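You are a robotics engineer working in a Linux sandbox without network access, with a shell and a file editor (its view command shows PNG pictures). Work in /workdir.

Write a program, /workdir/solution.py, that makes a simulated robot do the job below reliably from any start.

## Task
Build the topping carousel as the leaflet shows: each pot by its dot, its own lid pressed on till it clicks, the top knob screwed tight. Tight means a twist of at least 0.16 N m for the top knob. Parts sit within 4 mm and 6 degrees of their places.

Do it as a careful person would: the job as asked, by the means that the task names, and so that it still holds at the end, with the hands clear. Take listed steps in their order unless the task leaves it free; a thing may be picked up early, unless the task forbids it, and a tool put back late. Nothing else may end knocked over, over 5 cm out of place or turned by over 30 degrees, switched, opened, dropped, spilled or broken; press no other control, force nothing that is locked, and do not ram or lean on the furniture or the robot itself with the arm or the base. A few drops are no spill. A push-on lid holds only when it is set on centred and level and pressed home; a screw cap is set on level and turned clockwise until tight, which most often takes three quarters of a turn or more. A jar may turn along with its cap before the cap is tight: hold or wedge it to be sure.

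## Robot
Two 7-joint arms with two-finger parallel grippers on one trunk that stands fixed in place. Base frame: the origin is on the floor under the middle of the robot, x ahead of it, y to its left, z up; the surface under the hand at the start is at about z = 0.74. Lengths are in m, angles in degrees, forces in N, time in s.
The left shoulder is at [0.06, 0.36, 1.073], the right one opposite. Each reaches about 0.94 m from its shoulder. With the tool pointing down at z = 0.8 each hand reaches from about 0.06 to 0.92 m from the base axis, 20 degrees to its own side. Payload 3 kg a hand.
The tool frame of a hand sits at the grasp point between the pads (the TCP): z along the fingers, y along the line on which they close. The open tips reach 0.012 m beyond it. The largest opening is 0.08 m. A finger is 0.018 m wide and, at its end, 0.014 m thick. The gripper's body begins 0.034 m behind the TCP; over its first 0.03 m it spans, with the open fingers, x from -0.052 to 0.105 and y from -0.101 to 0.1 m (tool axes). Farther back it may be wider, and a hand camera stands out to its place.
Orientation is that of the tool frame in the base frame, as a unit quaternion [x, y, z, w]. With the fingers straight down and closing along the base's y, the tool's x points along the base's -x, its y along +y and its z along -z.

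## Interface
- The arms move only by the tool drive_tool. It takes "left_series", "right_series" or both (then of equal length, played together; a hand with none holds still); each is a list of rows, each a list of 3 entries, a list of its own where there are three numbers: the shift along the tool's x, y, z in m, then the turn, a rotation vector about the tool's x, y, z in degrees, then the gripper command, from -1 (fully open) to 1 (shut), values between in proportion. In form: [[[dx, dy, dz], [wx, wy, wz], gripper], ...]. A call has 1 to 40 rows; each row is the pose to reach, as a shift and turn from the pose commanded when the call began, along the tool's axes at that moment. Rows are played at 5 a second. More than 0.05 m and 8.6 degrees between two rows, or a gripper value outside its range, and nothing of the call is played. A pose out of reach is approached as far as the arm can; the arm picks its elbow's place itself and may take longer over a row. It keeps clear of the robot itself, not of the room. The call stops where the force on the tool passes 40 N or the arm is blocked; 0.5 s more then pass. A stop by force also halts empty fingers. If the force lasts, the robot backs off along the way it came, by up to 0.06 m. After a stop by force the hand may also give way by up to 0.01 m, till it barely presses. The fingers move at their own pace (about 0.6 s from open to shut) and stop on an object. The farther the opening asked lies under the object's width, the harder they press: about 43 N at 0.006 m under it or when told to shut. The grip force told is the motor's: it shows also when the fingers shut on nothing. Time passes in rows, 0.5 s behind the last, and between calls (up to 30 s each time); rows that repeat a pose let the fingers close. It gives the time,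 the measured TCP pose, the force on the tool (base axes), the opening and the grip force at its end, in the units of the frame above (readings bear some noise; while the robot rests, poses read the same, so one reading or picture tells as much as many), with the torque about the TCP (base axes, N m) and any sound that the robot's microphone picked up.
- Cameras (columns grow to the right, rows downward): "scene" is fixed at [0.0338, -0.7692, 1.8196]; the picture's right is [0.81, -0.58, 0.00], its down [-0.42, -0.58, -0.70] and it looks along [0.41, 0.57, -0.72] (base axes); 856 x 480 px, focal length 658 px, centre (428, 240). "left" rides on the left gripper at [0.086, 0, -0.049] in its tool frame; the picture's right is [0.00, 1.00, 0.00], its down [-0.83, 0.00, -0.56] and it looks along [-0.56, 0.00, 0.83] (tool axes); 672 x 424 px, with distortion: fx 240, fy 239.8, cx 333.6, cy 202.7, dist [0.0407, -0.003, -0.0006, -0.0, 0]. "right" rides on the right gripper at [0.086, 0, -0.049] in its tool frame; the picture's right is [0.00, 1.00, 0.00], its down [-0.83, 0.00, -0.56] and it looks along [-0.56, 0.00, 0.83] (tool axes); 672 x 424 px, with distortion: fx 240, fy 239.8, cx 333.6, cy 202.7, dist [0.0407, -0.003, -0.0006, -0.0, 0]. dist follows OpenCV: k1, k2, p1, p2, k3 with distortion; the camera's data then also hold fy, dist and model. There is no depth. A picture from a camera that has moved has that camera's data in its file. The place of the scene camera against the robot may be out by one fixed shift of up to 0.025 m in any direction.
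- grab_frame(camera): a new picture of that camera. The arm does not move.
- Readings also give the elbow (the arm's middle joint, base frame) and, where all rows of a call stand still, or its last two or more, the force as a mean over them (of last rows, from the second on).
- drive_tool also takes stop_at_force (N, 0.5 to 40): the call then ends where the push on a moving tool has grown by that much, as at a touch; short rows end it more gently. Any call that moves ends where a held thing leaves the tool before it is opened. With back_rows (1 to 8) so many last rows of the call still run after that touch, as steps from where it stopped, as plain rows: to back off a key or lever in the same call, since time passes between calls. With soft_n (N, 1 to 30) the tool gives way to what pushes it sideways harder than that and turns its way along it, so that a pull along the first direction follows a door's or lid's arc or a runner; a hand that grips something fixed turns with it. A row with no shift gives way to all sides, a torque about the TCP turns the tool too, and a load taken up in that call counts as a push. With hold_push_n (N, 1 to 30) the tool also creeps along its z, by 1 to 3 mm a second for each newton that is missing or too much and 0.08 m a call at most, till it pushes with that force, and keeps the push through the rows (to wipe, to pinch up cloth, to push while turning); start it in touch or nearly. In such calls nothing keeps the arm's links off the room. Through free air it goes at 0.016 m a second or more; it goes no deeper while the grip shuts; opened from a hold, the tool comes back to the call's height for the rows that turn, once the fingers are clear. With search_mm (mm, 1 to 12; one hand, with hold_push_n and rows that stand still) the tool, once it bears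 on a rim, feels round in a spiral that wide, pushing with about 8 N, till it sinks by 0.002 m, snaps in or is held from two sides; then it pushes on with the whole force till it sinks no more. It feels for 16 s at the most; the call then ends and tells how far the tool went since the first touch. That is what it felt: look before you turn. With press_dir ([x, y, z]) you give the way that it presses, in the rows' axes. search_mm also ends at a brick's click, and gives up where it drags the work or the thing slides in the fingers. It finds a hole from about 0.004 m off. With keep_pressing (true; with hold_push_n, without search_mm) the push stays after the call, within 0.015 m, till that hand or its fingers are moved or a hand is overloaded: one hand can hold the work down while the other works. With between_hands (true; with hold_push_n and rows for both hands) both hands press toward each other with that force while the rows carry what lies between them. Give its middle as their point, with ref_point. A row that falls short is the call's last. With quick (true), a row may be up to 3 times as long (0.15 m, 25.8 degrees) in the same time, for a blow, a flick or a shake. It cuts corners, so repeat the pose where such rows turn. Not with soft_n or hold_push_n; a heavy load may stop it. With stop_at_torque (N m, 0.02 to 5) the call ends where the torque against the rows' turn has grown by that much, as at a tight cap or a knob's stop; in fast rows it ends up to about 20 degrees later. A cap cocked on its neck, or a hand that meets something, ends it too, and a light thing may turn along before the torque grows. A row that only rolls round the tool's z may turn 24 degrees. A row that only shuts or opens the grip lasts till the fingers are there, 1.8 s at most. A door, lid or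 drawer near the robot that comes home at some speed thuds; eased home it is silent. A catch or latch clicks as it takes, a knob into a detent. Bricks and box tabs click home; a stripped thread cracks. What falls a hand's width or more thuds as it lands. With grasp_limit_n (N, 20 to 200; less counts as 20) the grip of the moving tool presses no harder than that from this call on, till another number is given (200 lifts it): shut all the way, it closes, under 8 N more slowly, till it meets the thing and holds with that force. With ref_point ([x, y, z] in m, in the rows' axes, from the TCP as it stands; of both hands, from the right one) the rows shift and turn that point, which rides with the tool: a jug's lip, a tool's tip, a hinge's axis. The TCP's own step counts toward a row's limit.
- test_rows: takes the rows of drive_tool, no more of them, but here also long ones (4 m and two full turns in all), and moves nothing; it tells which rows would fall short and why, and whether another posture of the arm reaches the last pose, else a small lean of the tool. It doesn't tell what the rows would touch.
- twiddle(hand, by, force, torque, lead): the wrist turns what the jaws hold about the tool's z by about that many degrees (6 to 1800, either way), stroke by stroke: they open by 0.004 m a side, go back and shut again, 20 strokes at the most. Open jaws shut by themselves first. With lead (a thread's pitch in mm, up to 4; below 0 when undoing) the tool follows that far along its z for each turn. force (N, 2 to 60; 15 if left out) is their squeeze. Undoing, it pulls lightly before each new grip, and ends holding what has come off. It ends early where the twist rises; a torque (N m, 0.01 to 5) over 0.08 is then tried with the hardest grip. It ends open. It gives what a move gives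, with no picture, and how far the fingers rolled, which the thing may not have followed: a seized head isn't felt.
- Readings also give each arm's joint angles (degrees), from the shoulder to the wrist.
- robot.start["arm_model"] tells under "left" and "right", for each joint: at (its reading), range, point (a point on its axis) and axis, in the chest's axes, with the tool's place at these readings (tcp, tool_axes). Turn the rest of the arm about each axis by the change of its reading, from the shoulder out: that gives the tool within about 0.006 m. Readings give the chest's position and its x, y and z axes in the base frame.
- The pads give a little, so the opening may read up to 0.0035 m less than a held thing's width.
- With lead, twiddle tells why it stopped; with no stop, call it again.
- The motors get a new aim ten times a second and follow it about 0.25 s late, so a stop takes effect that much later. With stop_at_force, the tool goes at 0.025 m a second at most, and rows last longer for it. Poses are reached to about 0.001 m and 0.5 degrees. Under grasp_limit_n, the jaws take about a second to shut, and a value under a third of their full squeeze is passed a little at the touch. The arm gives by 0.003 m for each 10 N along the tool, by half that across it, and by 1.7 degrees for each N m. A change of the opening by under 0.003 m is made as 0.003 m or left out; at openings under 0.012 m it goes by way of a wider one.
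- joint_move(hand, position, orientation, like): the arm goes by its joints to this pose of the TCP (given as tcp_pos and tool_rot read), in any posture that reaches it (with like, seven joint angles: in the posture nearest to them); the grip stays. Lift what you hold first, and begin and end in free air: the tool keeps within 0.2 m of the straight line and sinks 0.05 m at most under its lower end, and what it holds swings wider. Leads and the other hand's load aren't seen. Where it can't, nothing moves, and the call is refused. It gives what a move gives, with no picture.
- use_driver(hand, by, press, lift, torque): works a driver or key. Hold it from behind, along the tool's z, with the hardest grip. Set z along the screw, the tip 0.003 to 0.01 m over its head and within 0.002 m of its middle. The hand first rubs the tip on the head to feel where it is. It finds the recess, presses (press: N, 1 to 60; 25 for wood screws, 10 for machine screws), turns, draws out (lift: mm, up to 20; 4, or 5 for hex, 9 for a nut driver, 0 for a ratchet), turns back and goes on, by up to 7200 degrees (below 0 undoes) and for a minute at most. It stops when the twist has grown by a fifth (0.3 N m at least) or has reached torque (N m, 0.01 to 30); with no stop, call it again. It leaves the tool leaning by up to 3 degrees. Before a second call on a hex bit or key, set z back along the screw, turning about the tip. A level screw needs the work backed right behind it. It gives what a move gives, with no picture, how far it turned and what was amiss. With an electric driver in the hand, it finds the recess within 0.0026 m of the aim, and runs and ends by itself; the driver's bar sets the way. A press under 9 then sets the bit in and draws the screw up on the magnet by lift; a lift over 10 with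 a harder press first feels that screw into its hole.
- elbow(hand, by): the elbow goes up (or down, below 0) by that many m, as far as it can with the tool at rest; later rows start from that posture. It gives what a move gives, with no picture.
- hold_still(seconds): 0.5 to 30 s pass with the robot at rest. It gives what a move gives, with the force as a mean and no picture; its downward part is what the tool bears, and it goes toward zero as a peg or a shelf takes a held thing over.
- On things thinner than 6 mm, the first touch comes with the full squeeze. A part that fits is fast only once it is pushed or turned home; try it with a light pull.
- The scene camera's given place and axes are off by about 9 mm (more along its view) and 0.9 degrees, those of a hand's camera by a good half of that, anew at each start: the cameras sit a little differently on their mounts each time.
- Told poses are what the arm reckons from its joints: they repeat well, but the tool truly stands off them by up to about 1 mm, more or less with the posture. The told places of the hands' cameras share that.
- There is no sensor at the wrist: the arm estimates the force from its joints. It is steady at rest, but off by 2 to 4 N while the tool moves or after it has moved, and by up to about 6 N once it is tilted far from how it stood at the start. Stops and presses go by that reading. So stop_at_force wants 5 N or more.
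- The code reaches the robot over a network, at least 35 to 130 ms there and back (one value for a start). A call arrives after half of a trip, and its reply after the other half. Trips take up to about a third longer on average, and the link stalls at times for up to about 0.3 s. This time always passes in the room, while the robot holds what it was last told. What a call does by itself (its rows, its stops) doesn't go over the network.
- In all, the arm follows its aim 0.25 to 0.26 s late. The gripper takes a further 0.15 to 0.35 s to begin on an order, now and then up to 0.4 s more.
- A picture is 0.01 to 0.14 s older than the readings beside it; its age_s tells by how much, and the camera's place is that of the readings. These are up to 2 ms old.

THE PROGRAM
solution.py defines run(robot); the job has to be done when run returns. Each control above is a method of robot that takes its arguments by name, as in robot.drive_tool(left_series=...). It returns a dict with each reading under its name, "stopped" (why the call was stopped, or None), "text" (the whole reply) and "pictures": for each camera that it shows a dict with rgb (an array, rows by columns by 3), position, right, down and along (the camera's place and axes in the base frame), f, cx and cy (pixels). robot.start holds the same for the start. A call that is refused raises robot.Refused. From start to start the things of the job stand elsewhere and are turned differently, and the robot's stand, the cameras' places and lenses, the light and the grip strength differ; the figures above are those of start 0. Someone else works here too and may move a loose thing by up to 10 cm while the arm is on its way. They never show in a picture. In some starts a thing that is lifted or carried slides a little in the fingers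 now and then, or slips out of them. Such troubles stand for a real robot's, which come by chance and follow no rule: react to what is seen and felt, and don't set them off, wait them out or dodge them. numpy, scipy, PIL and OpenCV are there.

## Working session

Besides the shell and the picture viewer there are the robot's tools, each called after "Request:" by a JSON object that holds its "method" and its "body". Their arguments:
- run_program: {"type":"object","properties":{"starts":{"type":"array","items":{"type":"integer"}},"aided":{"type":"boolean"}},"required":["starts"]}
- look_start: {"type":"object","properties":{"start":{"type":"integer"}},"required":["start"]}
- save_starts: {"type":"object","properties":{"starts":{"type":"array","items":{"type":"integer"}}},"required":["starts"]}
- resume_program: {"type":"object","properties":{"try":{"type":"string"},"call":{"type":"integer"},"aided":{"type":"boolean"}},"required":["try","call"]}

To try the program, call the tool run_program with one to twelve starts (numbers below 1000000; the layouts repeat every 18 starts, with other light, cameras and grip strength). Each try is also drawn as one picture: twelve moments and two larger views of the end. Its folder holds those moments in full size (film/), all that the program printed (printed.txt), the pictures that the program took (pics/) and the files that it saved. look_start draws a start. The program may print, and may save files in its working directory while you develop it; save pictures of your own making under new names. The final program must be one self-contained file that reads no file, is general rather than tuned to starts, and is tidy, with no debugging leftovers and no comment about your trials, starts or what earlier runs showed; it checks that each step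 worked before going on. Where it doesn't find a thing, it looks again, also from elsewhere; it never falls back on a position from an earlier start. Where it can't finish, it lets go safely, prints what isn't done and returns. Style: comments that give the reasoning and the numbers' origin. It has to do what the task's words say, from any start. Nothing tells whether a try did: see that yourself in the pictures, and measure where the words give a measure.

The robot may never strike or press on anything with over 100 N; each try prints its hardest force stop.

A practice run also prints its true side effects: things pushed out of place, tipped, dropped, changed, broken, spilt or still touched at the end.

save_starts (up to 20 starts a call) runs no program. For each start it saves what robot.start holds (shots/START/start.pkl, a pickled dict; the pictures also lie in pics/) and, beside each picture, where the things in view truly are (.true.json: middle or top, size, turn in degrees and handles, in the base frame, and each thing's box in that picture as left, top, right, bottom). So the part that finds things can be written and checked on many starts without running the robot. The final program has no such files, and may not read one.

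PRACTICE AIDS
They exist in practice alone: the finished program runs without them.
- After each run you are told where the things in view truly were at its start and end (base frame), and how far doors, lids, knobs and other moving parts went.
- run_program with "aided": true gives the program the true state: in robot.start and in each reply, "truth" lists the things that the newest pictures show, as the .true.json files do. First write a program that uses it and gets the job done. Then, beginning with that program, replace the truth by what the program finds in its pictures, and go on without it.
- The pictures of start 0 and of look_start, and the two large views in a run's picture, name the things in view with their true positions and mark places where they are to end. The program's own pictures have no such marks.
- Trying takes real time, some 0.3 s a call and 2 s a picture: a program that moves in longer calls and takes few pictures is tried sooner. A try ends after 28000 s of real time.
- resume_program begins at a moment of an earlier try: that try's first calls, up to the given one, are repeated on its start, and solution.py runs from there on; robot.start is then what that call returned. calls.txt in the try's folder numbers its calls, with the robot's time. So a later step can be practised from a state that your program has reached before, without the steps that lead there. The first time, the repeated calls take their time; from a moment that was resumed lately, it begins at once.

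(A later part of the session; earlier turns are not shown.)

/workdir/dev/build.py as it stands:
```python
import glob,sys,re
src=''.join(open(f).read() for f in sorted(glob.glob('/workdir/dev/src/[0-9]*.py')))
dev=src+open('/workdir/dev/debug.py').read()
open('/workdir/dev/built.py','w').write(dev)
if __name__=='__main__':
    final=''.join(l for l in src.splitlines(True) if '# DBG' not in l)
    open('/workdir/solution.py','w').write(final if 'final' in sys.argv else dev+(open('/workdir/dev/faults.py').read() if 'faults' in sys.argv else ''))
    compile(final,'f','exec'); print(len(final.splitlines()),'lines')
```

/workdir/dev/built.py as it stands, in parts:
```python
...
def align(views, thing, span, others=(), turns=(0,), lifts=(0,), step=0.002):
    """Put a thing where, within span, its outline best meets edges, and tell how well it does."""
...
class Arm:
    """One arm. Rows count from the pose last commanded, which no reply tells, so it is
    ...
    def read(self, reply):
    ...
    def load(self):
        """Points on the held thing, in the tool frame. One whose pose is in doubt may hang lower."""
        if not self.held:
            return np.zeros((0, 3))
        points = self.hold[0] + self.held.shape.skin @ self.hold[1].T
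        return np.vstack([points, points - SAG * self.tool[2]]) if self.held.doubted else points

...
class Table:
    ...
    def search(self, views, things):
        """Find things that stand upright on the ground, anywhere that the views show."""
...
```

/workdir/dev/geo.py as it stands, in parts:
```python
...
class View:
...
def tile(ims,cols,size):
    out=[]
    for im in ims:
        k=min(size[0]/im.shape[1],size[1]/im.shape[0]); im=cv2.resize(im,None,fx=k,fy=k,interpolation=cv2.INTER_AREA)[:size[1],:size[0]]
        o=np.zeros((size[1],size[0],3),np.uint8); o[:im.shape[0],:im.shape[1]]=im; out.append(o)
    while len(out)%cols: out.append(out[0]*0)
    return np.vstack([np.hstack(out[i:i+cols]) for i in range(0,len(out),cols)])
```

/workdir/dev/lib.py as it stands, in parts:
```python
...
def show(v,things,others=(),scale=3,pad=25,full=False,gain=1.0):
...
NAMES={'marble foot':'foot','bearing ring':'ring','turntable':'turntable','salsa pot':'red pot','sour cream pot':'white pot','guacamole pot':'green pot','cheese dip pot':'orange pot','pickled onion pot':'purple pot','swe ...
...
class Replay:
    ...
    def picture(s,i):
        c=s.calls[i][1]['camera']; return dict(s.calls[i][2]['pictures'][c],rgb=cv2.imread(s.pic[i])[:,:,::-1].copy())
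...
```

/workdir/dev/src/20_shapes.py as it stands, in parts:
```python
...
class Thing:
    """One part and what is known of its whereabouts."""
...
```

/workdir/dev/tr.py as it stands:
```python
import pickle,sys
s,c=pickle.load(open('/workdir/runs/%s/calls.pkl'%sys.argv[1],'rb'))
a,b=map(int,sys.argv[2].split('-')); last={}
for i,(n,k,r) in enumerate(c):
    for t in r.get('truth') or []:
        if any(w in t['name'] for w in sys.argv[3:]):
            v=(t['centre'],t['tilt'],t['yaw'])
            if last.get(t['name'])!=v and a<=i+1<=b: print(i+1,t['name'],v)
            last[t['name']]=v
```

Request:
{"method": "run_program", "body": {"starts": [52,56,57,58], "aided": true}}

```text
start 52: the program ran to its end; ended at 1014 s after 356 calls; force stops 0; side effects: none; picture: runs/039_start52/film.png
truly, at the start (base frame, m): marble foot middle [0.6, 0.233, 0.829], turned -4.0 degrees; bearing ring middle [0.778, 0.66, 0.75], turned -28.0 degrees; turntable middle [0.606, 0.508, 0.764], turned -90.0 degrees; salsa pot middle [0.603, -0.044, 0.765], turned -90.0 degrees; sour cream pot middle [0.685, 0.038, 0.765], turned -90.0 degrees; guacamole pot middle [0.404, 0.064, 0.761], turned 96.0 degrees; cheese dip pot middle [0.685, -0.044, 0.765], turned -90.0 degrees; pickled onion pot middle [0.611, 0.03, 0.765], turned 84.0 degrees; sweet corn pot middle [0.521, -0.044, 0.765], turned -90.0 degrees; bottle tier middle [0.773, 0.49, 0.759], turned -90.0 degrees; red sauce bottle middle [0.748, 0.146, 0.785], turned 89.0 degrees; green sauce bottle middle [0.902, 0.099, 0.785], turned -31.0 degrees; red lid middle [0.516, -0.335, 0.747], turned 36.0 degrees; white lid middle [0.603, -0.126, 0.751], turned -90.0 degrees; green lid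 middle [0.639, -0.317, 0.747], turned 29.0 degrees; orange lid middle [0.521, -0.126, 0.751], turned -90.0 degrees
truly, at the end (base frame, m): turntable middle [0.6, 0.234, 0.796], turned -95.0 degrees; salsa pot middle [0.593, 0.148, 0.802], turned -94.0 degrees; sour cream pot middle [0.672, 0.184, 0.802], turned -94.0 degrees; guacamole pot middle [0.678, 0.27, 0.802], turned 92.0 degrees; cheese dip pot middle [0.607, 0.32, 0.802], turned -62.0 degrees; pickled onion pot middle [0.529, 0.282, 0.802], turned 11.0 degrees; sweet corn pot middle [0.522, 0.197, 0.802], turned -34.0 degrees; spacer column middle [0.6, 0.233, 0.846], turned 29.0 degrees; bottle tier middle [0.6, 0.233, 0.89], turned -95.0 degrees; red sauce bottle middle [0.604, 0.287, 0.925], turned 90.0 degrees; green sauce bottle middle [0.595, 0.179, 0.925], turned -2.0 degrees; red lid middle [0.593, 0.148, 0.82], turned 36.0 degrees; white lid middle [0.672, 0.184, 0.82], turned -89.0 degrees; green lid middle [0.678, 0.27, 0.82], turned 30.0 degrees; orange lid middle [0.607, 0.32, 0.82], turned -40.0 degrees; purple lid middle [0.529, 0.282, 0.82], turned -90.0 degrees
The carousel is built.

start 56: the program ran to its end; ended at 970 s after 348 calls; force stops 0; side effects: none; picture: runs/039_start56/film.png
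truly, at the start (base frame, m): marble foot middle [0.647, 0.12, 0.829], turned -76.0 degrees; bearing ring middle [0.766, 0.662, 0.746], turned 144.0 degrees; turntable middle [0.606, 0.408, 0.764], turned -90.0 degrees; salsa pot middle [0.603, -0.144, 0.765], turned -90.0 degrees; sour cream pot middle [0.685, -0.062, 0.765], turned -90.0 degrees; guacamole pot middle [0.349, -0.011, 0.761], turned 93.0 degrees; cheese dip pot middle [0.685, -0.144, 0.765], turned -90.0 degrees; pickled onion pot middle [0.603, -0.062, 0.765], turned -90.0 degrees; sweet corn pot middle [0.521, -0.144, 0.765], turned -90.0 degrees; spacer column middle [0.33, 0.249, 0.77], turned 54.0 degrees; bottle tier middle [0.773, 0.39, 0.759], turned -90.0 degrees; red sauce bottle middle [0.855, 0.055, 0.785], turned 113.0 degrees; green sauce bottle middle [0.901, -0.032, 0.785], turned -45.0 degrees; red lid middle [0.446, -0.426, 0.747], turned -71.0 degrees; white lid middle [0.603, -0.226, 0.751], turned -90.0 degrees; green lid middle [0.743, -0.314, 0.751], turned -120.0 degrees
truly, at the end (base frame, m): marble foot middle [0.647, 0.12, 0.829], turned -76.0 degrees; turntable middle [0.647, 0.12, 0.796], turned -91.0 degrees; salsa pot middle [0.646, 0.034, 0.802], turned -89.0 degrees; sour cream pot middle [0.722, 0.077, 0.802], turned -90.0 degrees; guacamole pot middle [0.723, 0.163, 0.802], turned 93.0 degrees; cheese dip pot middle [0.648, 0.208, 0.802], turned 80.0 degrees; pickled onion pot middle [0.574, 0.165, 0.802], turned 0.0 degrees; sweet corn pot middle [0.572, 0.079, 0.802], turned -31.0 degrees; spacer column middle [0.648, 0.12, 0.846], turned 53.0 degrees; bottle tier middle [0.647, 0.12, 0.89], turned -96.0 degrees; red sauce bottle middle [0.652, 0.174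, 0.925], turned 83.0 degrees; green sauce bottle middle [0.642, 0.066, 0.925], turned -5.0 degrees; red lid middle [0.646, 0.034, 0.82], turned -111.0 degrees; white lid middle [0.722, 0.077, 0.82], turned -88.0 degrees; green lid middle [0.723, 0.163, 0.82], turned -38.0 degrees; orange lid middle [0.648, 0.208, 0.82], turned -37.0 degrees
The carousel is built.

start 57: the program ran to its end; ended at 1071 s after 391 calls; force stops 0; side effects: none; picture: runs/039_start57/film.png
truly, at the start (base frame, m): marble foot middle [0.622, 0.141, 0.829], turned -159.0 degrees; bearing ring middle [0.546, 0.661, 0.746], turned -24.0 degrees; turntable middle [0.606, 0.408, 0.764], turned -90.0 degrees; salsa pot middle [0.603, -0.144, 0.765], turned -90.0 degrees; sour cream pot middle [0.685, -0.046, 0.765], turned -27.0 degrees; guacamole pot middle [0.405, -0.107, 0.761], turned 116.0 degrees; cheese dip pot middle [0.685, -0.144, 0.765], turned -90.0 degrees; pickled onion pot middle [0.595, -0.053, 0.765], turned -107.0 degrees; sweet corn pot middle [0.521, -0.144, 0.765], turned -90.0 degrees; spacer column middle [0.397, 0.276, 0.77], turned 85.0 degrees; bottle tier middle [0.773, 0.39, 0.759], turned -90.0 degrees; red sauce bottle middle [0.779, -0.328, 0.789], turned -128.0 degrees; green sauce bottle middle [0.89, 0.042, 0.785], turned -79.0 degrees; red lid middle [0.521, -0.308, 0.751], turned -90.0 degrees; white lid middle [0.603, -0.226, 0.751], turned -90.0 degrees; green lid middle [0.685, -0.308, 0.751], turned -90.0 degrees
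truly, at the end (base frame, m): marble foot middle [0.622, 0.141, 0.829], turned -159.0 degrees; turntable middle [0.622, 0.141, 0.796], turned -90.0 degrees; salsa pot middle [0.623, 0.054, 0.802], turned -90.0 degrees; cheese dip pot middle [0.623, 0.227, 0.802], turned -128.0 degrees; spacer column middle [0.622, 0.14, 0.846], turned 87.0 degrees; bottle tier middle [0.622, 0.141, 0.89], turned -84.0 degrees; red sauce bottle middle [0.616, 0.196, 0.925], turned -127.0 degrees; green sauce bottle middle [0.628, 0.086, 0.925], turned -61.0 degrees; red lid middle [0.623, 0.054, 0.82], turned -139.0 degrees; white lid middle [0.697, 0.098, 0.82], turned -87.0 degrees; green lid middle [0.697, 0.184, 0.82], turned -21.0 degrees; orange lid middle [0.623, 0.227, 0.82], turned -47.0 degrees; purple lid middle [0.547, 0.183, 0.82], turned -84.0 degrees; yellow lid middle [0.548, 0.098, 0.82], turned -96.0 degrees; top knob middle [0.622, 0.141, 0.921], turned -38.0 degrees
green bottle: it slipped out of the fingers
green bottle: it slipped out of the fingers
The carousel is built.

start 58: the program ran to its end; ended at 894 s after 319 calls; force stops 0; side effects: none; picture: runs/039_start58/film.png
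truly, at the start (base frame, m): marble foot middle [0.632, -0.001, 0.829], turned -91.0 degrees; bearing ring middle [0.571, 0.584, 0.746], turned -179.0 degrees; turntable middle [0.594, 0.288, 0.764], turned -87.0 degrees; salsa pot middle [0.603, -0.244, 0.765], turned -90.0 degrees; sour cream pot middle [0.71, -0.168, 0.765], turned -86.0 degrees; guacamole pot middle [0.521, -0.162, 0.765], turned -90.0 degrees; cheese dip pot middle [0.685, -0.244, 0.765], turned -90.0 degrees; pickled onion pot middle [0.603, -0.162, 0.765], turned -90.0 degrees; sweet corn pot middle [0.438, -0.185, 0.761], turned -77.0 degrees; spacer column middle [0.707, 0.597, 0.77], turned -87.0 degrees; bottle tier middle [0.762, 0.279, 0.759], turned -87.0 degrees; red sauce bottle middle [0.926, -0.226, 0.785], turned 46.0 degrees; green sauce bottle middle [0.916, -0.147, 0.785], turned 89.0 degrees; red lid middle [0.539, -0.514, 0.747], turned -56.0 degrees; white lid middle [0.603, -0.326, 0.751], turned -90.0 degrees; green lid middle [0.659, -0.507, 0.747], turned 161.0 degrees
truly, at the end (base frame, m): marble foot middle [0.632, -0.001, 0.829], turned -91.0 degrees; turntable middle [0.632, 0.0, 0.796], turned -89.0 degrees; salsa pot middle [0.632, -0.087, 0.802], turned -92.0 degrees; sour cream pot middle [0.707, -0.042, 0.802], turned -88.0 degrees; guacamole pot middle [0.706, 0.044, 0.802], turned -22.0 degrees; pickled onion pot middle [0.557, 0.042, 0.802], turned -12.0 degrees; sweet corn pot middle [0.558, -0.044, 0.802], turned -70.0 degrees; bottle tier middle [0.631, 0.0, 0.89], turned -89.0 degrees; red sauce bottle middle [0.632, 0.054, 0.925], turned 26.0 degrees; green sauce bottle middle [0.632, -0.055, 0.925], turned 158.0 degrees; red lid middle [0.632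, -0.087, 0.82], turned -56.0 degrees; white lid middle [0.707, -0.042, 0.82], turned -88.0 degrees; green lid middle [0.706, 0.044, 0.82], turned -166.0 degrees; orange lid middle [0.631, 0.086, 0.82], turned -78.0 degrees; purple lid middle [0.557, 0.042, 0.82], turned -90.0 degrees; yellow lid middle [0.558, -0.044, 0.82], turned -9.0 degrees
The carousel is built.
```

```bash
cd /workdir; for r in 52 56 57 58; do echo == $r; grep -n "SEATED tier\|KNOB\|search_mm=4\|twiddle\|stop_at_f=5 " runs/039_start$r/notes.txt | tail -9| cut -c1-250; python3 dev/tr.py 039_start$r 270-400 tier turntable | tail -12; done
```

```text
== 52
692:294  691.3 SEATED tier [ 0.2  0.  -1.1] tilt 0.0 turn -0.2
730:317  757.2     mv l goal [0.5996 0.2354 0.9272] -90/0 err [ 0.1 -0.7  3.1] F [ 2.  -1.  -0.1] w 0.0311 j [ 22  12 -10 126   3  42 -79] stop_at_f=5 stopped in row 15 (left hand): touch
731:318  762.3     mv l goal [0.5996 0.2354 0.9303] -90/0 err [ 0.1 -0.7 -0. ] F [-0.7  1.5  1. ] w 0.0311 j [ 22  12  -9 126   3  43 -78] hold_push=10 search_mm=4 the left tool went since the first touch: [0.0, 0.0, 0.0]|stopped in row 2 (left hand)
732:318  762.3 KNOB at 914.1
733:319  814.9 twiddle [0.5999 0.2338 0.9286] 0.0482 720 None None [0.07, -0.01, -0.06] : 6
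735:321  870.7 twiddle [0.5998 0.2337 0.9196] 0.0483 720 None None [0.0, -0.06, 0.06] : 6
737:323  932.9 twiddle [0.5998 0.2343 0.9202] 0.0482 682 the twist at the wrist rose to the torque asked for None [-0.01, 0.07, -0.06] : 7|stopped: the twist at the wrist rose to the torque asked for
739:325  948.6 twiddle [0.5995 0.2345 0.9222] 0.0484 31 the twist at the wrist rose to the torque asked for None [-0.01, -0.07, -0.03] : 2|stopped: the twist at the wrist rose to the torque asked for
746:327  950.0 SEATED tier [-0.4 -0.3 -0.7] tilt 0.0 turn 0.2
285 bottle tier ([0.773, 0.491, 0.759], 0, -94.0)
286 bottle tier ([0.6, 0.233, 0.96], 0, -98.0)
288 bottle tier ([0.6, 0.233, 0.943], 0, -94.0)
289 bottle tier ([0.6, 0.234, 0.915], 0, -95.0)
290 bottle tier ([0.6, 0.233, 0.897], 0, -94.0)
291 bottle tier ([0.6, 0.234, 0.891], 0, -94.0)
292 bottle tier ([0.6, 0.234, 0.89], 0, -94.0)
317 bottle tier ([0.6, 0.234, 0.89], 0, -95.0)
337 bottle tier ([0.6, 0.233, 0.891], 3, -95.0)
352 bottle tier ([0.6, 0.233, 0.891], 0, -95.0)
353 bottle tier ([0.6, 0.233, 0.89], 0, -95.0)
== 56
691:298  686.3     mv l goal [0.6476 0.1191 0.9276] -130/-0 err [0.3 0.5 5.9] F [ 1.4  2.1 -1.3] w 0.0315 j [ -8  28  33 107 -19  51 -96] stop_at_f=5 stopped in row 12 (left hand): touch
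692:299  695.4     mv l goal [0.6476 0.1191 0.9335] -130/-0 err [-0.2  0.8 -2.4] F [ 0.1  3.8 -0.5] w 0.0315 j [ -8  28  33 107 -20  50 -94] hold_push=10 search_mm=4 the left tool went since the first touch: [0.0, 0.0, -0.0003]|stopped in row 2 (left
693:299  695.4 KNOB at 914.5
694:300  746.6 twiddle [0.6474 0.12   0.9297] 0.0483 720 None None [-0.02, 0.37, 0.08] : 6
696:302  799.9 twiddle [0.6476 0.1197 0.9198] 0.0483 720 None None [0.12, 0.21, 0.19] : 6
698:304  852.4 twiddle [0.647  0.1197 0.92  ] 0.0489 720 None None [-0.16, 0.07, 0.12] : 6
700:306  865.6 twiddle [0.6474 0.1196 0.922 ] 0.0483 2 the twist at the wrist rose to the torque asked for None [-0.17, 0.43, 0.06] : 2|stopped: the twist at the wrist rose to the torque asked for
702:308  878.7 twiddle [0.6475 0.1197 0.9222] 0.0485 1 the twist at the wrist rose to the torque asked for None [0.0, 0.25, 0.07] : 2|stopped: the twist at the wrist rose to the torque asked for
709:310  880.2 SEATED tier [-0.1 -1.1 -0.8] tilt 0.0 turn 3.8
299 turntable ([0.647, 0.12, 0.796], 0, -91.0)
322 bottle tier ([0.647, 0.12, 0.891], 3, -94.0)
323 bottle tier ([0.648, 0.121, 0.89], 0, -95.0)
325 turntable ([0.647, 0.121, 0.796], 0, -91.0)
325 bottle tier ([0.647, 0.12, 0.891], 3, -95.0)
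326 turntable ([0.647, 0.12, 0.796], 0, -91.0)
326 bottle tier ([0.648, 0.121, 0.89], 0, -95.0)
328 turntable ([0.647, 0.121, 0.796], 0, -91.0)
328 bottle tier ([0.647, 0.119, 0.89], 0, -96.0)
329 bottle tier ([0.647, 0.12, 0.891], 3, -95.0)
343 bottle tier ([0.647, 0.12, 0.89], 0, -96.0)
344 turntable ([0.647, 0.12, 0.796], 0, -91.0)
== 57
692:296  676.3     mv l goal [0.6219 0.1405 0.9284] -130/-0 err [ 0.5 -0.   4.1] F [-0.3  1.6  0.2] w 0.0317 j [  -6   21   28  114  -14   47 -100] stop_at_f=5 stopped in row 15 (left hand): touch
693:297  681.6     mv l goal [0.6219 0.1405 0.9325] -130/-0 err [ 0.5 -0.  -0.1] F [-3.   2.1  0.5] w 0.0317 j [ -6  21  28 114 -14  47 -99] hold_push=10 search_mm=4 the left tool went since the first touch: [0.0, 0.0, 0.0]|stopped in row 2 (left han
694:297  681.6 KNOB at 915.0
695:298  734.9 twiddle [0.6214 0.14   0.9286] 0.0486 720 None None [-0.05, 0.06, 0.0] : 6
697:300  789.3 twiddle [0.6219 0.1404 0.9182] 0.0489 720 None None [-0.16, 0.04, 0.11] : 6
699:302  843.8 twiddle [0.6215 0.1399 0.9188] 0.0494 720 None None [-0.02, 0.01, 0.08] : 6
701:304  857.9 twiddle [0.6213 0.1398 0.9214] 0.0481 2 the twist at the wrist rose to the torque asked for None [0.05, -0.04, 0.07] : 2|stopped: the twist at the wrist rose to the torque asked for
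703:306  873.7 twiddle [0.6212 0.1402 0.9225] 0.0481 19 the twist at the wrist rose to the torque asked for None [-0.09, 0.06, 0.1] : 2|stopped: the twist at the wrist rose to the torque asked for
710:308  875.0 SEATED tier [-0.6 -0.7 -1. ] tilt 0.0 turn 0.2
376 bottle tier ([0.623, 0.14, 0.891], 2, -94.0)
377 bottle tier ([0.623, 0.141, 0.891], 2, -94.0)
378 bottle tier ([0.623, 0.14, 0.891], 3, -94.0)
379 bottle tier ([0.622, 0.141, 0.891], 2, -93.0)
380 bottle tier ([0.623, 0.141, 0.891], 3, -93.0)
381 bottle tier ([0.623, 0.14, 0.891], 2, -93.0)
382 bottle tier ([0.622, 0.14, 0.891], 2, -92.0)
383 bottle tier ([0.622, 0.14, 0.891], 3, -92.0)
384 bottle tier ([0.623, 0.14, 0.891], 3, -91.0)
385 bottle tier ([0.622, 0.141, 0.891], 2, -87.0)
386 bottle tier ([0.622, 0.141, 0.891], 1, -84.0)
387 bottle tier ([0.622, 0.141, 0.89], 0, -84.0)
== 58
645:268  596.9 SEATED tier [-0.3 -0.5 -1.1] tilt 0.0 turn -0.5
662:278  620.8     mv l goal [0.6316 0.0011 0.9281] -100/0 err [ 0.2 -0.1  3.5] F [ 0.7 -1.1 -0.6] w 0.031 j [ 15  32  20  97 -13  54 -60] stop_at_f=5 stopped in row 14 (left hand): touch
663:279  625.1     mv l goal [0.6316 0.0011 0.9316] -100/0 err [ 0.1 -0.1 -0.1] F [ 1.7 -2.3 -0.5] w 0.031 j [ 15  32  20  97 -13  53 -61] hold_push=10 search_mm=4 the left tool went since the first touch: [0.0, 0.0, 0.0]|stopped in row 2 (left hand)
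664:279  625.1 KNOB at 914.4
665:280  678.1 twiddle [ 0.6315 -0.0002  0.9297] 0.0481 720 None None [-0.17, -0.31, 0.22] : 6
667:282  733.5 twiddle [ 0.6313 -0.0006  0.9191] 0.0484 720 None None [-0.05, 0.02, 0.01] : 6
669:284  795.7 twiddle [0.6316 0.0005 0.9193] 0.0483 693 the twist at the wrist rose to the torque asked for None [-0.23, -0.39, 0.09] : 7|stopped: the twist at the wrist rose to the torque asked for
671:286  809.9 twiddle [0.6317 0.0003 0.9221] 0.0486 2 the twist at the wrist rose to the torque asked for None [0.11, -0.05, 0.01] : 2|stopped: the twist at the wrist rose to the torque asked for
678:288  811.3 SEATED tier [-0.5 -1.1 -1.5] tilt 0.0 turn -0.4
286 bottle tier ([0.631, 0.0, 0.89], 0, -89.0)
299 bottle tier ([0.631, -0.001, 0.89], 0, -89.0)
300 bottle tier ([0.631, -0.001, 0.891], 3, -89.0)
314 bottle tier ([0.631, 0.0, 0.89], 0, -89.0)
```

```bash
cd /workdir; awk '$1>=372' runs/039_start57/notes.txt | grep -v "trial\|route" | cut -c1-200 | head -40; python3 dev/tr.py 039_start57 372-391 "red sauce" turntable; for f in runs/03[189]*/notes.txt runs/02[89]*/notes.txt; do echo -n "$(grep 'SEATED tier' $f | tail -1 | sed 's/.*turn//') "; done; cat > dev/ty.py <<'EOF'
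import pickle,sys,glob
for f in sorted(sum([glob.glob('/workdir/runs/%s*/calls.pkl'%a) for a in sys.argv[1:]],[])):
    s,c=pickle.load(open(f,'rb')); last={}
    for n,k,r in c:
        for t in r.get('truth') or []: last[t['name']]=t
    print(f[14:25], (last['bottle tier']['yaw']-last['turntable']['yaw']+90)%180-90, last['turntable']['yaw'], end=' | ')
EOF
python3 dev/ty.py 028 029 031 038 039
```

```text
372 1041.2     mv r goal [0.6209 0.195  0.9784] -20/18 err [-0.6 -0.5 -0.9] F [-0.8  0.5 -0.3] w 0.0203 j [ 39  48  16  63 -31  66  80]  
373 1042.1     mv r goal [0.6196 0.1956 0.9766] -20/18 err [-0.2 -0.6  0.6] F [ 0.3 -0.1  0.3] w 0.0203 j [ 39  48  16  63 -31  66  80]  
374 1043.9     mv r goal [0.6196 0.1955 0.9576] -20/18 err [ 0.1 -0.7 15.9] F [-0.1  0.4  2.8] w 0.0203 j [ 39  49  16  63 -31  66  80] stop_at_f=6 stopped in row 6 (right hand): touch
375 1044.9     mv r goal [0.6196 0.1955 0.9785] -20/18 err [ 0.  -0.9 -0.5] F [-1.1 -0.4  0.5] w 0.0203 j [ 39  48  16  63 -31  66  80]  
376 1046.0     mv r goal [0.6226 0.1945 0.9766] -20/18 err [ 0.3 -0.7 -0. ] F [-1.4  0.2 -1. ] w 0.0203 j [ 39  49  15  62 -31  66  80]  
377 1047.8     mv r goal [0.6227 0.1944 0.9576] -20/18 err [ 0.3 -0.4 15.8] F [-1.4 -0.5  1.8] w 0.0203 j [ 39  49  15  62 -31  66  80] stop_at_f=6 stopped in row 6 (right hand): touch
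378 1048.8     mv r goal [0.6227 0.1944 0.9784] -20/18 err [ 0.2 -0.7 -0.3] F [-0.4 -0.4 -0.6] w 0.0203 j [ 39  49  15  62 -31  66  80]  
379 1050.0     mv r goal [0.6217 0.1965 0.9766] -20/18 err [-0.1 -0.2  0.2] F [-0.1 -0.4 -0.5] w 0.0203 j [ 39  49  15  62 -31  67  80]  
380 1052.0     mv r goal [0.6216 0.1965 0.9576] -20/18 err [ 0.5 -0.5 15.2] F [-1.1  0.6  0. ] w 0.0203 j [ 39  49  15  62 -31  66  80] stop_at_f=6 stopped in row 7 (right hand): touch
381 1052.9     mv r goal [0.6216 0.1965 0.9778] -20/18 err [ 0.3 -0.4 -0.9] F [-1.6  0.3  0. ] w 0.0203 j [ 39  49  15  62 -30  66  80]  
382 1054.1     mv r goal [0.6206 0.1935 0.9766] -20/18 err [-0.2  0.3 -0.2] F [ 0.  -0.1 -1.2] w 0.0203 j [ 39  48  15  63 -30  66  80]  
383 1055.9     mv r goal [0.6205 0.1935 0.9576] -20/18 err [-0.1  0.3 15.7] F [-0.4  0.8  2.1] w 0.0203 j [ 39  48  15  63 -30  66  80] stop_at_f=6 stopped in row 6 (right hand): touch
384 1056.8     mv r goal [0.6205 0.1935 0.9783] -20/18 err [-0.3 -0.  -0.8] F [-1.4 -0.2 -1. ] w 0.0203 j [ 39  48  15  63 -30  66  80]  
385 1058.0     mv r goal [0.6181 0.1961 0.9766] -20/18 err [-0.  -0.2 -0.2] F [-0.8 -0.7  0.1] w 0.0203 j [ 39  48  15  63 -30  66  80]  
386 1060.7     mv r goal [0.6181 0.1961 0.9576] -20/18 err [-0.5 -0.4  8.7] F [-0.9 -0.5  1.1] w 0.0203 j [ 39  49  15  64 -31  65  81] stop_at_f=6 stopped in row 11 (right hand): touch
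387 1062.3     mv r goal [0.6181 0.1961 0.9663] -20/18 err [-0.   0.5 -0. ] F [-0.4  0.6  0. ] w 0.0361 j [ 39  49  15  63 -31  65  81]  
388 1063.7     mv r goal [0.6181 0.1961 1.0413] -20/18 err [-0.1  0.1 -0.6] F [-1.3 -0.4  1.4] w 0.0361 j [ 40  46  15  57 -29  73  77]  
389 1063.7 confirm turntable [0.6213 0.1415 0.776 ] [0.6 0.5 0. ] yaw 90.0 tilt 0.0 e 0.57 c 0.81
389 1063.7 dots 3.3 0 3.3
389 1063.7 confirm red bottle [0.6159 0.1968 0.8828] [-4.3  0.8  4.9] yaw 0.3 tilt 2.1 e 0.62 c 0.78
389 1063.7 SEATED red bottle [-4.3  0.8  4.9] tilt 2.1 turn 0.0
390 1069.7     mv r goal [ 0.33 -0.55  1.15] -20/0 err [-0.4  0.8 -0.9] F [0.2 0.9 0.2] w 0.0361 j [ -1 -48 -26 144 -19  81   4]  
391 1071.4 straighten right [-34.3, -42.1, -0.7, 145.1, -0.4, 77.0, -14.7]
391 1071.4 cpu 95.88
372 red sauce bottle ([0.62, 0.194, 0.937], 2, -127.0)
373 red sauce bottle ([0.619, 0.195, 0.936], 2, -127.0)
374 red sauce bottle ([0.62, 0.195, 0.933], 2, -127.0)
375 red sauce bottle ([0.62, 0.195, 0.937], 2, -127.0)
376 red sauce bottle ([0.623, 0.194, 0.936], 2, -127.0)
377 red sauce bottle ([0.623, 0.194, 0.933], 2, -127.0)
378 red sauce bottle ([0.623, 0.194, 0.937], 2, -127.0)
379 red sauce bottle ([0.622, 0.196, 0.936], 2, -127.0)
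380 red sauce bottle ([0.622, 0.196, 0.932], 2, -127.0)
381 red sauce bottle ([0.622, 0.196, 0.936], 2, -127.0)
382 red sauce bottle ([0.62, 0.194, 0.936], 2, -127.0)
383 red sauce bottle ([0.62, 0.194, 0.933], 2, -127.0)
384 red sauce bottle ([0.62, 0.193, 0.937], 2, -127.0)
385 red sauce bottle ([0.618, 0.196, 0.936], 2, -127.0)
386 red sauce bottle ([0.618, 0.196, 0.926], 2, -127.0)
387 red sauce bottle ([0.616, 0.196, 0.925], 0, -127.0)
 2.5  -0.2  -0.2  -0.1  0.4  0.2  3.1  -0.4  -0.2  0.2  0.1  -0.1  0.2  3.8  0.2  -0.4  1.0  -2.2  0.3  0.5  0.9  -0.3  -0.5  -0.2  0.1  1.5  -0.4  1.9 028_start19 -1.0 -91.0 | 028_start24 1.0 -95.0 | 028_start25 -1.0 -93.0 | 028_start26 0.0 -87.0 | 028_start27 -2.0 -95.0 | 028_start28 0.0 -95.0 | 029_start29 -2.0 -93.0 | 029_start30 0.0 -91.0 | 029_start31 -1.0 -95.0 | 029_start32 -1.0 -95.0 | 029_start33 0.0 -102.0 | 029_start34 -3.0 -91.0 | 031_start39 -6.0 -88.0 | 031_start40 -1.0 -81.0 | 031_start41 -1.0 -95.0 | 031_start42 -1.0 -95.0 | 031_start43 2.0 -95.0 | 031_start44 -2.0 -94.0 | 038_start50 -3.0 -94.0 | 038_start51 1.0 -104.0 | 038_start52 4.0 -91.0 | 038_start53 0.0 -94.0 | 038_start54 1.0 -93.0 | 038_start55 0.0 -90.0 | 039_start52 0.0 -95.0 | 039_start56 -5.0 -91.0 | 039_start57 6.0 -90.0 | 039_start58 0.0 -89.0 | 
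```

```bash
cd /workdir; awk '$1>=347 && $1<372' runs/039_start57/notes.txt | grep -v "trial\|route\|dots" | cut -c1-170 | tail -36; python3 dev/tr.py 039_start57 300-372 "red sauce" tier | tail -22
```

```text
347  986.4 confirm green bottle [0.8579 0.0329 0.7415] [-0.2  0.3  0.4] yaw 0.0 tilt 0.0 e 0.65 c 0.65
348  988.4     mv l goal [0.8579 0.0329 0.8264] 10/30 err [ 0.1 -0.  -0.4] F [-0.9  2.7 -0.2] w 0.0364 j [ 38  74 -28  51  11  35  38] stop_at_f=7 
349  990.2     mv l goal [0.8579 0.0329 0.8264] 10/30 err [ 0.1 -0.1 -0.4] F [-1.1  2.7  0. ] w 0.0203 j [ 38  74 -28  51  11  35  38]  
350  994.8     mv l goal [0.6211 0.0861 1.0084] 10/30 err [-0.4 -0.7  0.6] F [ 0.   1.4 -2.4] w 0.0203 j [ 86  17 -60 125 -10  23  50]  
351  994.8 in hand green bottle [ 2.5  0.1 -0.1] lean -1.6 e 0.69
351  994.8 confirm turntable [0.6213 0.1401 0.776 ] [-0.7 -0.9  0. ] yaw 89.3 tilt 0.0 e 0.48 c 0.50
351  994.8 confirm tier [0.6219 0.1403 0.8753] [1.2 0.9 0.4] yaw 89.6 tilt 0.0 e 0.56 c 0.83
352  996.9     mv l goal [0.6191 0.0856 0.9818] 10/30 err [ 0.1 -0.9  0.2] F [ 0.1  1.9 -0.6] w 0.0203 j [ 83  20 -57 127  -8  19  49] stop_at_f=7 
353  999.7     mv l goal [0.6191 0.0855 0.9588] 10/30 err [ 0.4  0.  10.1] F [-1.5  2.4 -0.7] w 0.0203 j [ 82  22 -55 127  -7  18  49] stop_at_f=6 stopped in row 11 (left
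354 1000.6     mv l goal [0.6191 0.0855 0.9739] 10/30 err [ 0.4 -0.3 -0. ] F [-1.4  1.5 -2.2] w 0.0203 j [ 82  21 -56 127  -8  18  49]  
355 1001.8     mv l goal [0.6175 0.0853 0.9778] 10/30 err [-0.2 -0.9  0.3] F [-1.1  1.6 -2.7] w 0.0203 j [ 84  21 -57 127  -8  19  50]  
356 1004.7     mv l goal [0.6175 0.0852 0.9588] 10/30 err [0.3 0.1 5.7] F [-0.4  1.1  0.4] w 0.0203 j [ 82  22 -55 127  -7  17  49] stop_at_f=6 stopped in row 12 (left ha
357 1006.2     mv l goal [0.6175 0.0852 0.9645] 10/30 err [ 0.3  0.1 -0. ] F [-0.4  0.5 -0.1] w 0.0361 j [ 82  22 -55 127  -7  17  49]  
358 1007.8     mv l goal [0.6176 0.0852 1.0395] 10/30 err [-0.1 -0.4 -0.1] F [-0.1  2.  -1.5] w 0.0361 j [ 91  13 -64 124 -16  28  52]  
359 1007.8 confirm turntable [0.6209 0.14   0.776 ] [-0.4 -0.2 -0. ] yaw 88.8 tilt 0.0 e 0.32 c 0.00
359 1007.8 confirm turntable [0.6212 0.14   0.776 ] [-0.1 -0.2 -0. ] yaw 89.1 tilt 0.0 e 0.36 c 0.00
359 1007.8 confirm green bottle [0.6179 0.0849 0.8819] [-3.4 -1.2  3.5] yaw 0.3 tilt 2.3 e 0.55 c 0.77
359 1007.8 SEATED green bottle [-3.4 -1.2  3.5] tilt 2.3 turn 0.0
359 1007.8 ===== red bottle advance
359 1007.8 grip red bottle (1.53, 'right', -20.0, 20.0, 0.0, -20.0)
360 1013.0     mv l goal [0.33 0.47 1.15] 0/0 err [-0.1  0.1 -1. ] F [ 0.3  0.8 -0.4] w 0.0361 j [ 48 -77 -41 145 -41 104  26]  
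361 1015.7 straighten left [-22.5, -50.1, 0.4, 149.6, 0.1, 80.3, -22.4]
362 1020.2     mv r goal [ 0.7787 -0.3269  0.9034] -20/20 err [-0.3  0.3  0.2] F [-0.8  0.4  0.4] w 0.0369 j [-10  35  15 101 -32  30  46]  
363 1020.2 confirm red bottle [ 0.7779 -0.3271  0.7443] [-0.7 -0.2  0.3] yaw 0.0 tilt 0.0 e 0.69 c 0.75
364 1023.1     mv r goal [ 0.7779 -0.3271  0.856 ] -20/20 err [-0.2 -0.4  0.2] F [-1.2  0.7  1.2] w 0.0369 j [ -8  40  12 100 -34  26  49] stop_at_f=7 
365 1023.1 confirm red bottle [ 0.778  -0.3266  0.7449] [0.1 0.5 0.7] yaw 0.0 tilt 0.0 e 0.72 c 0.64
366 1025.2     mv r goal [ 0.778  -0.3266  0.8293] -20/20 err [-0.  -0.1  0. ] F [-1.1 -0.2  0.5] w 0.0369 j [ -7  43  10  99 -36  24  50] stop_at_f=7 
367 1026.9     mv r goal [ 0.778  -0.3266  0.8293] -20/20 err [-0.  -0.2  0.1] F [-1.1 -0.3  0.7] w 0.0203 j [ -7  43  10  99 -36  24  50]  
368 1035.6     mv r goal [0.6226 0.194  1.0088] -20/20 err [-0.3 -0.7 -0.3] F [-0.6 -0.1 -1.1] w 0.0203 j [ 39  47  15  62 -32  69  80]  
369 1035.6 in hand red bottle [ 1.9 -0.1  0.7] lean -2.2 e 0.61
369 1035.6 confirm turntable [0.6207 0.141  0.776 ] [-0.5  1.  -0. ] yaw 89.9 tilt 0.0 e 0.64 c 0.85
369 1035.6 confirm tier [0.6183 0.1415 0.8748] [-3.   0.4 -0.5] yaw 88.6 tilt 0.0 e 0.36 c 0.83
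370 1037.8     mv r goal [0.6211 0.195  0.9806] -20/18 err [-1.  -0.1  0.3] F [-0.8 -0.2  0.1] w 0.0203 j [ 39  48  16  62 -31  67  80] stop_at_f=7 
371 1040.3     mv r goal [0.6209 0.195  0.9576] -20/18 err [-0.7 -0.3 15.8] F [-1.  -0.1  2. ] w 0.0203 j [ 39  49  16  63 -31  66  80] stop_at_f=6 stopped in row 9 (righ
353 bottle tier ([0.622, 0.14, 0.89], 0, -93.0)
356 bottle tier ([0.623, 0.14, 0.891], 3, -94.0)
368 red sauce bottle ([0.624, 0.192, 0.968], 0, -127.0)
370 red sauce bottle ([0.62, 0.195, 0.94], 2, -127.0)
371 bottle tier ([0.622, 0.141, 0.891], 3, -94.0)
371 red sauce bottle ([0.62, 0.194, 0.933], 2, -127.0)
372 bottle tier ([0.623, 0.14, 0.891], 2, -94.0)
372 red sauce bottle ([0.62, 0.194, 0.937], 2, -127.0)
```

```bash
cd /workdir; cat > dev/nb.py <<'EOF'
import glob,re,sys,collections,numpy as np
D=collections.defaultdict(list)
for f in sorted(sum([glob.glob('/workdir/runs/%s*/notes.txt'%a) for a in sys.argv[1:]],[])):
    L=open(f).read().split('\n')
    for i,l in enumerate(L):
        m=re.search(r'in hand (.*?) \[(.*?)\] lean (\S+) e (\S+)',l)
        if m:
            n=0
            for x in L[i+1:]:
                if '=====' in x or 'in hand' in x: break
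                n+='stop_at_f=6' in x
            p=re.search(r' (-?\d+)/(-?\d+) err',next(x for x in L[i::-1] if ' mv ' in x))
            D[m[1].split()[-1]].append([*map(float,m[2].split()),float(m[3]),float(m[4]),n,float(p[2])])
np.set_printoptions(precision=1,suppress=True,linewidth=200)
for k,v in D.items():
    v=np.array(v); print(k,len(v),'median',np.median(v,0),'mad',1.48*np.median(abs(v-np.median(v,0)),0),'tries',np.bincount(v[:,5].astype(int)))
v=np.array(D['bottle'])
for p in np.unique(v[:,6]):
    w=v[v[:,6]==p]; print(p,len(w),np.median(w,0),np.bincount(w[:,5].astype(int)))
EOF
python3 dev/nb.py 027 028 029 031 038 039
```

```text
ring 34 median [  0.4   0.1  -1.5  -1.2   0.7   2.  -40. ] mad [0.3 0.1 0.6 1.  0.  0.  0. ] tries [ 0  0 34]
turntable 34 median [  0.    0.1   0.   -0.2   0.8   2.  -40. ] mad [0.1 0.3 0.3 0.1 0.  0.  0. ] tries [ 0  0 34]
pot 204 median [ 0.2  0.1 -0.2 -0.1  0.6  1.   0. ] mad [0.9 0.4 0.9 0.6 0.1 0.  0. ] tries [  0 204]
lid 210 median [-0.3  0.1  0.1  0.9  0.5  1.   0. ] mad [0.9 0.4 1.  1.  0.1 0.  0. ] tries [  0 166  23   9   2   1   0   0   0   1   8]
spacer 33 median [  0.2   0.   -0.6  -0.2   0.6   2.  -40. ] mad [0.4 0.3 0.7 0.3 0.  0.  0. ] tries [ 0  0 33]
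tier 33 median [ 0.2  0.2 -0.1 -0.3  0.6  2.   0. ] mad [0.3 0.3 0.3 0.3 0.  0.  0. ] tries [ 0  0 33]
knob 33 median [ 1.2  0.2 -0.8  0.2  0.5  0.   0. ] mad [0.6 0.3 0.4 0.9 0.  0.  0. ] tries [33]
bottle 65 median [ 1.2  0.1  0.4 -1.5  0.6  1.  20. ] mad [ 0.9  0.3  0.4  0.6  0.   0.  14.8] tries [ 0 56  1  7  0  0  1]
0.0 20 [ 0.8  0.   0.6 -1.4  0.6  1.   0. ] [ 0 20]
20.0 22 [ 1.4  0.1  0.6 -1.9  0.6  1.  20. ] [ 0 21  0  0  0  0  1]
30.0 17 [ 2.   0.2  0.3 -1.6  0.6  1.  30. ] [ 0 13  1  3]
42.0 6 [ 2.6  0.3  0.2 -1.5  0.6  3.  42. ] [0 2 0 4]
```

```bash
cd /workdir; cat dev/lib.py; sed -n 1,21p dev/bench.py; grep -n "in hand.*bottle" runs/03[89]*/notes.txt | cut -c1-120; grep -c "did not go into" runs/0{27,28,29,31,38,39}*/notes.txt | grep -v ":0"
```

```text
import glob,pickle,json,time,sys,os
sys.path.insert(0,'/workdir/dev')
import build
from built import *
import built
from geo import tile
np.set_printoptions(precision=4,suppress=True,linewidth=170)
def lview(l,cam): return View(l['pic'],cam,l['w'])
def show(v,things,others=(),scale=3,pad=25,full=False,gain=1.0):
    P=[t.outline(v,others)[0] for t in things]; P=np.vstack(P); H,W=v.image.shape[:2]
    uv=v.project(P) if len(P) else np.array([[0,0],[W,H]])
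    lo=np.clip(uv.min(0)-pad,0,[W-10,H-10]).astype(int); hi=np.clip(uv.max(0)+pad,10,[W,H]).astype(int)
    if full: lo=np.array([0,0]); hi=np.array([W,H])
    im=np.clip(v.image*gain*(0.6+0.4*v.free[...,None]),0,255).astype(np.uint8)
    im=cv2.resize(im[lo[1]:hi[1],lo[0]:hi[0],::-1],None,fx=scale,fy=scale,interpolation=cv2.INTER_CUBIC)
    for q in (uv-lo+0.5)*scale-0.5: cv2.circle(im,(int(round(q[0])),int(round(q[1]))),1,(255,255,0),-1)
    return im[::-1,::-1].copy()
NAMES={'marble foot':'foot','bearing ring':'ring','turntable':'turntable','salsa pot':'red pot','sour cream pot':'white pot','guacamole pot':'green pot','cheese dip pot':'orange pot','pickled onion pot':'purple pot','sweet corn pot':'yellow pot','spacer column':'spacer','bottle tier':'tier','red sauce bottle':'red bottle','green sauce bottle':'green bottle'}
def truth(lst): return {NAMES.get(t['name'],t['name']):np.array([t['centre'][0],t['centre'][1],t['foot_top_z'][0]]) for t in lst}

class End(Exception): pass
class Replay:
    replay=True
    class Refused(Exception): pass
    def __init__(s,d):
        s.d=d; s.start,s.calls=pickle.load(open(d+'/calls.pkl','rb')); s.i=0
        s.files=[f for f in sorted(glob.glob(d+'/pics/*.png'),key=lambda f:int(os.path.basename(f).split('_')[0])) if int(os.path.basename(f).split('_')[0])>0]
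        s.pic={i:f for i,f in zip([i for i,c in enumerate(s.calls) if c[0]=='grab_frame'],s.files)}
    def picture(s,i):
        c=s.calls[i][1]['camera']; return dict(s.calls[i][2]['pictures'][c],rgb=cv2.imread(s.pic[i])[:,:,::-1].copy())
    def __getattr__(s,name):
        def call(**kw):
            if s.i>=len(s.calls) or s.calls[s.i][0]!=name: raise End(f'{s.i} {name}')
            r=dict(s.calls[s.i][2])
            if name=='grab_frame': r['pictures']={kw['camera']:s.picture(s.i)}
            s.i+=1; return r
        return call
# A stand-in that follows the rows exactly, to check the control flow without the simulator.
class Ideal:
    replay=True
    class Refused(Exception): pass
    def __init__(s,n):
        s.start=pickle.load(open(f'/workdir/shots/{n}/start.pkl','rb')); s.state=dict(s.start)

def spy(d, calls, what=None):
    """Replay a run and draw the fits made at these call numbers."""
    R=Replay(d); built._NOTES.clear(); built._CALLS.clear(); shots=[]
    orig=built.evidence
    def ev(views,thing,others=()):
        r=orig(views,thing,others)
        if R.i in calls and sys._getframe(1).f_code.co_name in ('confirm','seen_in_hand') and (what is None or what in thing.name):
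            im=show(views[0],[thing],others,scale=2 if thing.kind not in('turntable','foot') else 1,pad=18)
            cv2.putText(im,f'{R.i} {thing.name} {r[0]:.2f}',(2,12),0,0.45,(255,255,255),1); shots.append(im)
        if R.i>max(calls): raise End
        return r
    built.evidence=ev
    try: built.run(R)
    except End as e: print('end',e)
    finally: built.evidence=orig
    return shots
"""Offline check of the search for fallen things, on the kept episodes."""
from lib import *
import gzip,re
_R={}
def load(f):
    st=pickle.load(gzip.open(f,'rb')); st.setdefault('run',os.path.basename(os.path.dirname(f)))
    if st['run'] not in _R: _R.clear(); _R[st['run']]=Replay('/workdir/runs/'+st['run'])
    R=_R[st['run']]; tb=Table()
    for t,(p,r,d) in zip(tb.things,st['things']): t.pos,t.rot,t.done=p,r,d
    for k,v in st['table'].items(): setattr(tb,k,Relief(v) if isinstance(v,np.ndarray) and v.ndim==2 else v)
    views=[]
    for call,cd,w in st['views']:
        cam=Camera.__new__(Camera); cam.__dict__.update(cd); views.append(View(R.picture(call),cam,w))
    tr=None
    for call,_,_ in st['views']:
        for t in R.calls[call][2].get('truth') or []:
            if tname(t['name'])==st['name']: tr=t
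    return st,tb,views,tr
def tname(n):
    if n in NAMES: return NAMES[n]
    return {'top knob':'knob'}.get(n,n)
runs/038_start50/notes.txt:772:351  969.5 in hand green bottle [1.5 0.2 0.4] lean -2.4 e 0.66
runs/038_start50/notes.txt:795:364  998.9 in hand red bottle [1.4 0.3 1.1] lean -2.0 e 0.58
runs/038_start51/notes.txt:759:328  918.7 in hand green bottle [1.  0.4 1.4] lean -2.6 e 0.58
runs/038_start51/notes.txt:782:341  945.4 in hand red bottle [ 2.2  1.5 -0.3] lean 0.1 e 0.56
runs/038_start53/notes.txt:782:333  932.6 in hand green bottle [ 0.7 -0.   1.2] lean -2.2 e 0.60
runs/038_start53/notes.txt:805:346  960.1 in hand red bottle [2.4 0.2 0.2] lean -1.9 e 0.57
runs/038_start54/notes.txt:727:323  900.8 in hand green bottle [2.3 0.6 0.5] lean -1.7 e 0.62
runs/038_start54/notes.txt:753:338  938.9 in hand red bottle [1.5 0.2 0.6] lean -2.3 e 0.59
runs/038_start55/notes.txt:780:352  963.3 in hand green bottle [-0.5  0.1  1.5] lean -2.3 e 0.56
runs/038_start55/notes.txt:803:365  988.8 in hand red bottle [ 1.4 -0.6  0.4] lean -2.0 e 0.56
runs/039_start52/notes.txt:758:335  967.8 in hand green bottle [ 2.1 -0.7  0. ] lean -1.8 e 0.57
runs/039_start52/notes.txt:784:350 1000.3 in hand red bottle [ 1.  -0.1  0.1] lean -1.3 e 0.61
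runs/039_start56/notes.txt:724:320  907.4 in hand green bottle [ 3.  -0.9  0.1] lean -1.1 e 0.59
runs/039_start56/notes.txt:756:341  954.9 in hand red bottle [1.2 0.8 0.5] lean -1.3 e 0.57
runs/039_start57/notes.txt:812:351  994.8 in hand green bottle [ 2.5  0.1 -0.1] lean -1.6 e 0.69
runs/039_start57/notes.txt:842:369 1035.6 in hand red bottle [ 1.9 -0.1  0.7] lean -2.2 e 0.61
runs/039_start58/notes.txt:692:297  837.5 in hand green bottle [2.7 1.4 0.6] lean -1.5 e 0.58
runs/039_start58/notes.txt:718:312  877.1 in hand red bottle [0.6 0.3 0.6] lean -1.2 e 0.68
runs/027_start19/notes.txt:7
runs/028_start25/notes.txt:1
```

```bash
cd /workdir; cat > dev/ih.py <<'EOF'
from lib import *
import re
def cams(d):
    R=Replay(d); out={}
    for side in ('left','right'):
        a=Arm(R,side); l=[x for x in open(d+'/notes.txt') if ' seat '+side in x][-1]
        s,t=[np.array(list(map(float,g.split()))) for g in re.findall(r'\[(.*?)\]',l)[:2]]
        a.camera.shift=s/1000; a.camera.turn=Rotation.from_rotvec(t,degrees=True).as_matrix(); a.camera.doubt=0.0005; out[side]=a.camera
    return R,out
def cases(kind,runs):
    for d in sorted(sum([glob.glob('/workdir/runs/%s*'%a) for a in runs],[])):
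        if not os.path.exists(d+'/notes.txt'): continue
        R,C=cams(d)
        for l in open(d+'/notes.txt'):
            m=re.search(r'^ *(\d+) .* in hand (.*?) \[',l)
            if m and kind in m[2]:
                i=int(m[1])-1; side=R.calls[i][1]['camera']; r=R.calls[i][2]; w=R.calls[i-1][2][side+'_width']
                tr=[t for t in r.get('truth') or [] if {'top knob':'knob'}.get(t['name'],NAMES.get(t['name'],t['name']))==m[2]]
                yield d,i,View(R.picture(i),C[side],w),m[2],(tr[0] if tr else None),r
if __name__=='__main__':
    ims=[]
    for d,i,v,name,tr,r in cases('bottle',sys.argv[1:]):
        if tr is None: continue
        th=Thing('bottle',name.split()[0]); th.pos=np.array([*tr['centre'][:2],tr['foot_top_z'][0]])
        align([v],th,0.001,step=0.0005)
        ims.append(show(v,[th],scale=4,pad=12))
    cv2.imwrite('m.png',tile(ims[:6],3) if True else 0); print(len(ims))
EOF
cd dev; grep -n "def tile" -A6 geo.py; python3 ih.py 039_start57 039_start58 038_start55
```

```text
72:def tile(ims,cols,size):
73-    out=[]
74-    for im in ims:
75-        k=min(size[0]/im.shape[1],size[1]/im.shape[0]); im=cv2.resize(im,None,fx=k,fy=k,interpolation=cv2.INTER_AREA)[:size[1],:size[0]]
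76-        o=np.zeros((size[1],size[0],3),np.uint8); o[:im.shape[0],:im.shape[1]]=im; out.append(o)
77-    while len(out)%cols: out.append(out[0]*0)
78-    return np.vstack([np.hstack(out[i:i+cols]) for i in range(0,len(out),cols)])Traceback (most recent call last):
  File "/workdir/dev/ih.py", line 27, in <module>
    cv2.imwrite('m.png',tile(ims[:6],3) if True else 0); print(len(ims))
                        ~~~~^^^^^^^^^^^
TypeError: tile() missing 1 required positional argument: 'size'
```

View /workdir/dev/m.png

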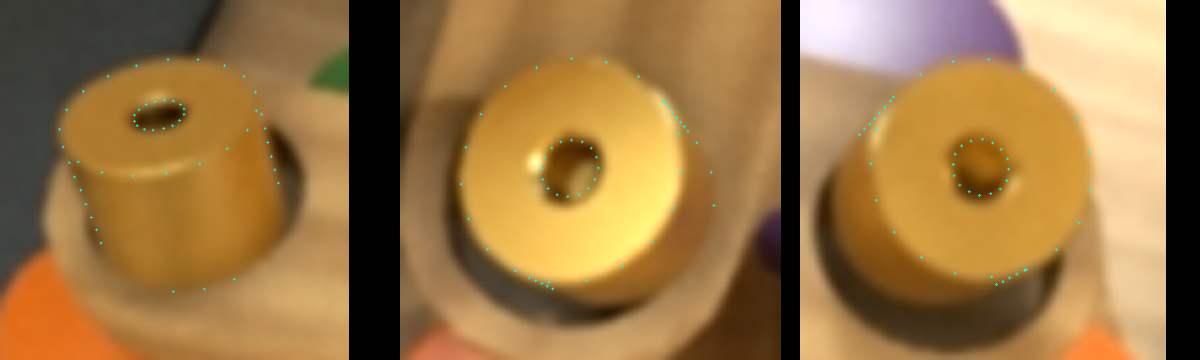

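```bash
cd /workdir/dev; sed -i 's/tile(ims\[:6\],3) if True else 0/tile(ims[:6],3,(400,520))/' ih.py; python3 ih.py 039_start57 039_start58 038_start55
```

```text
6
```

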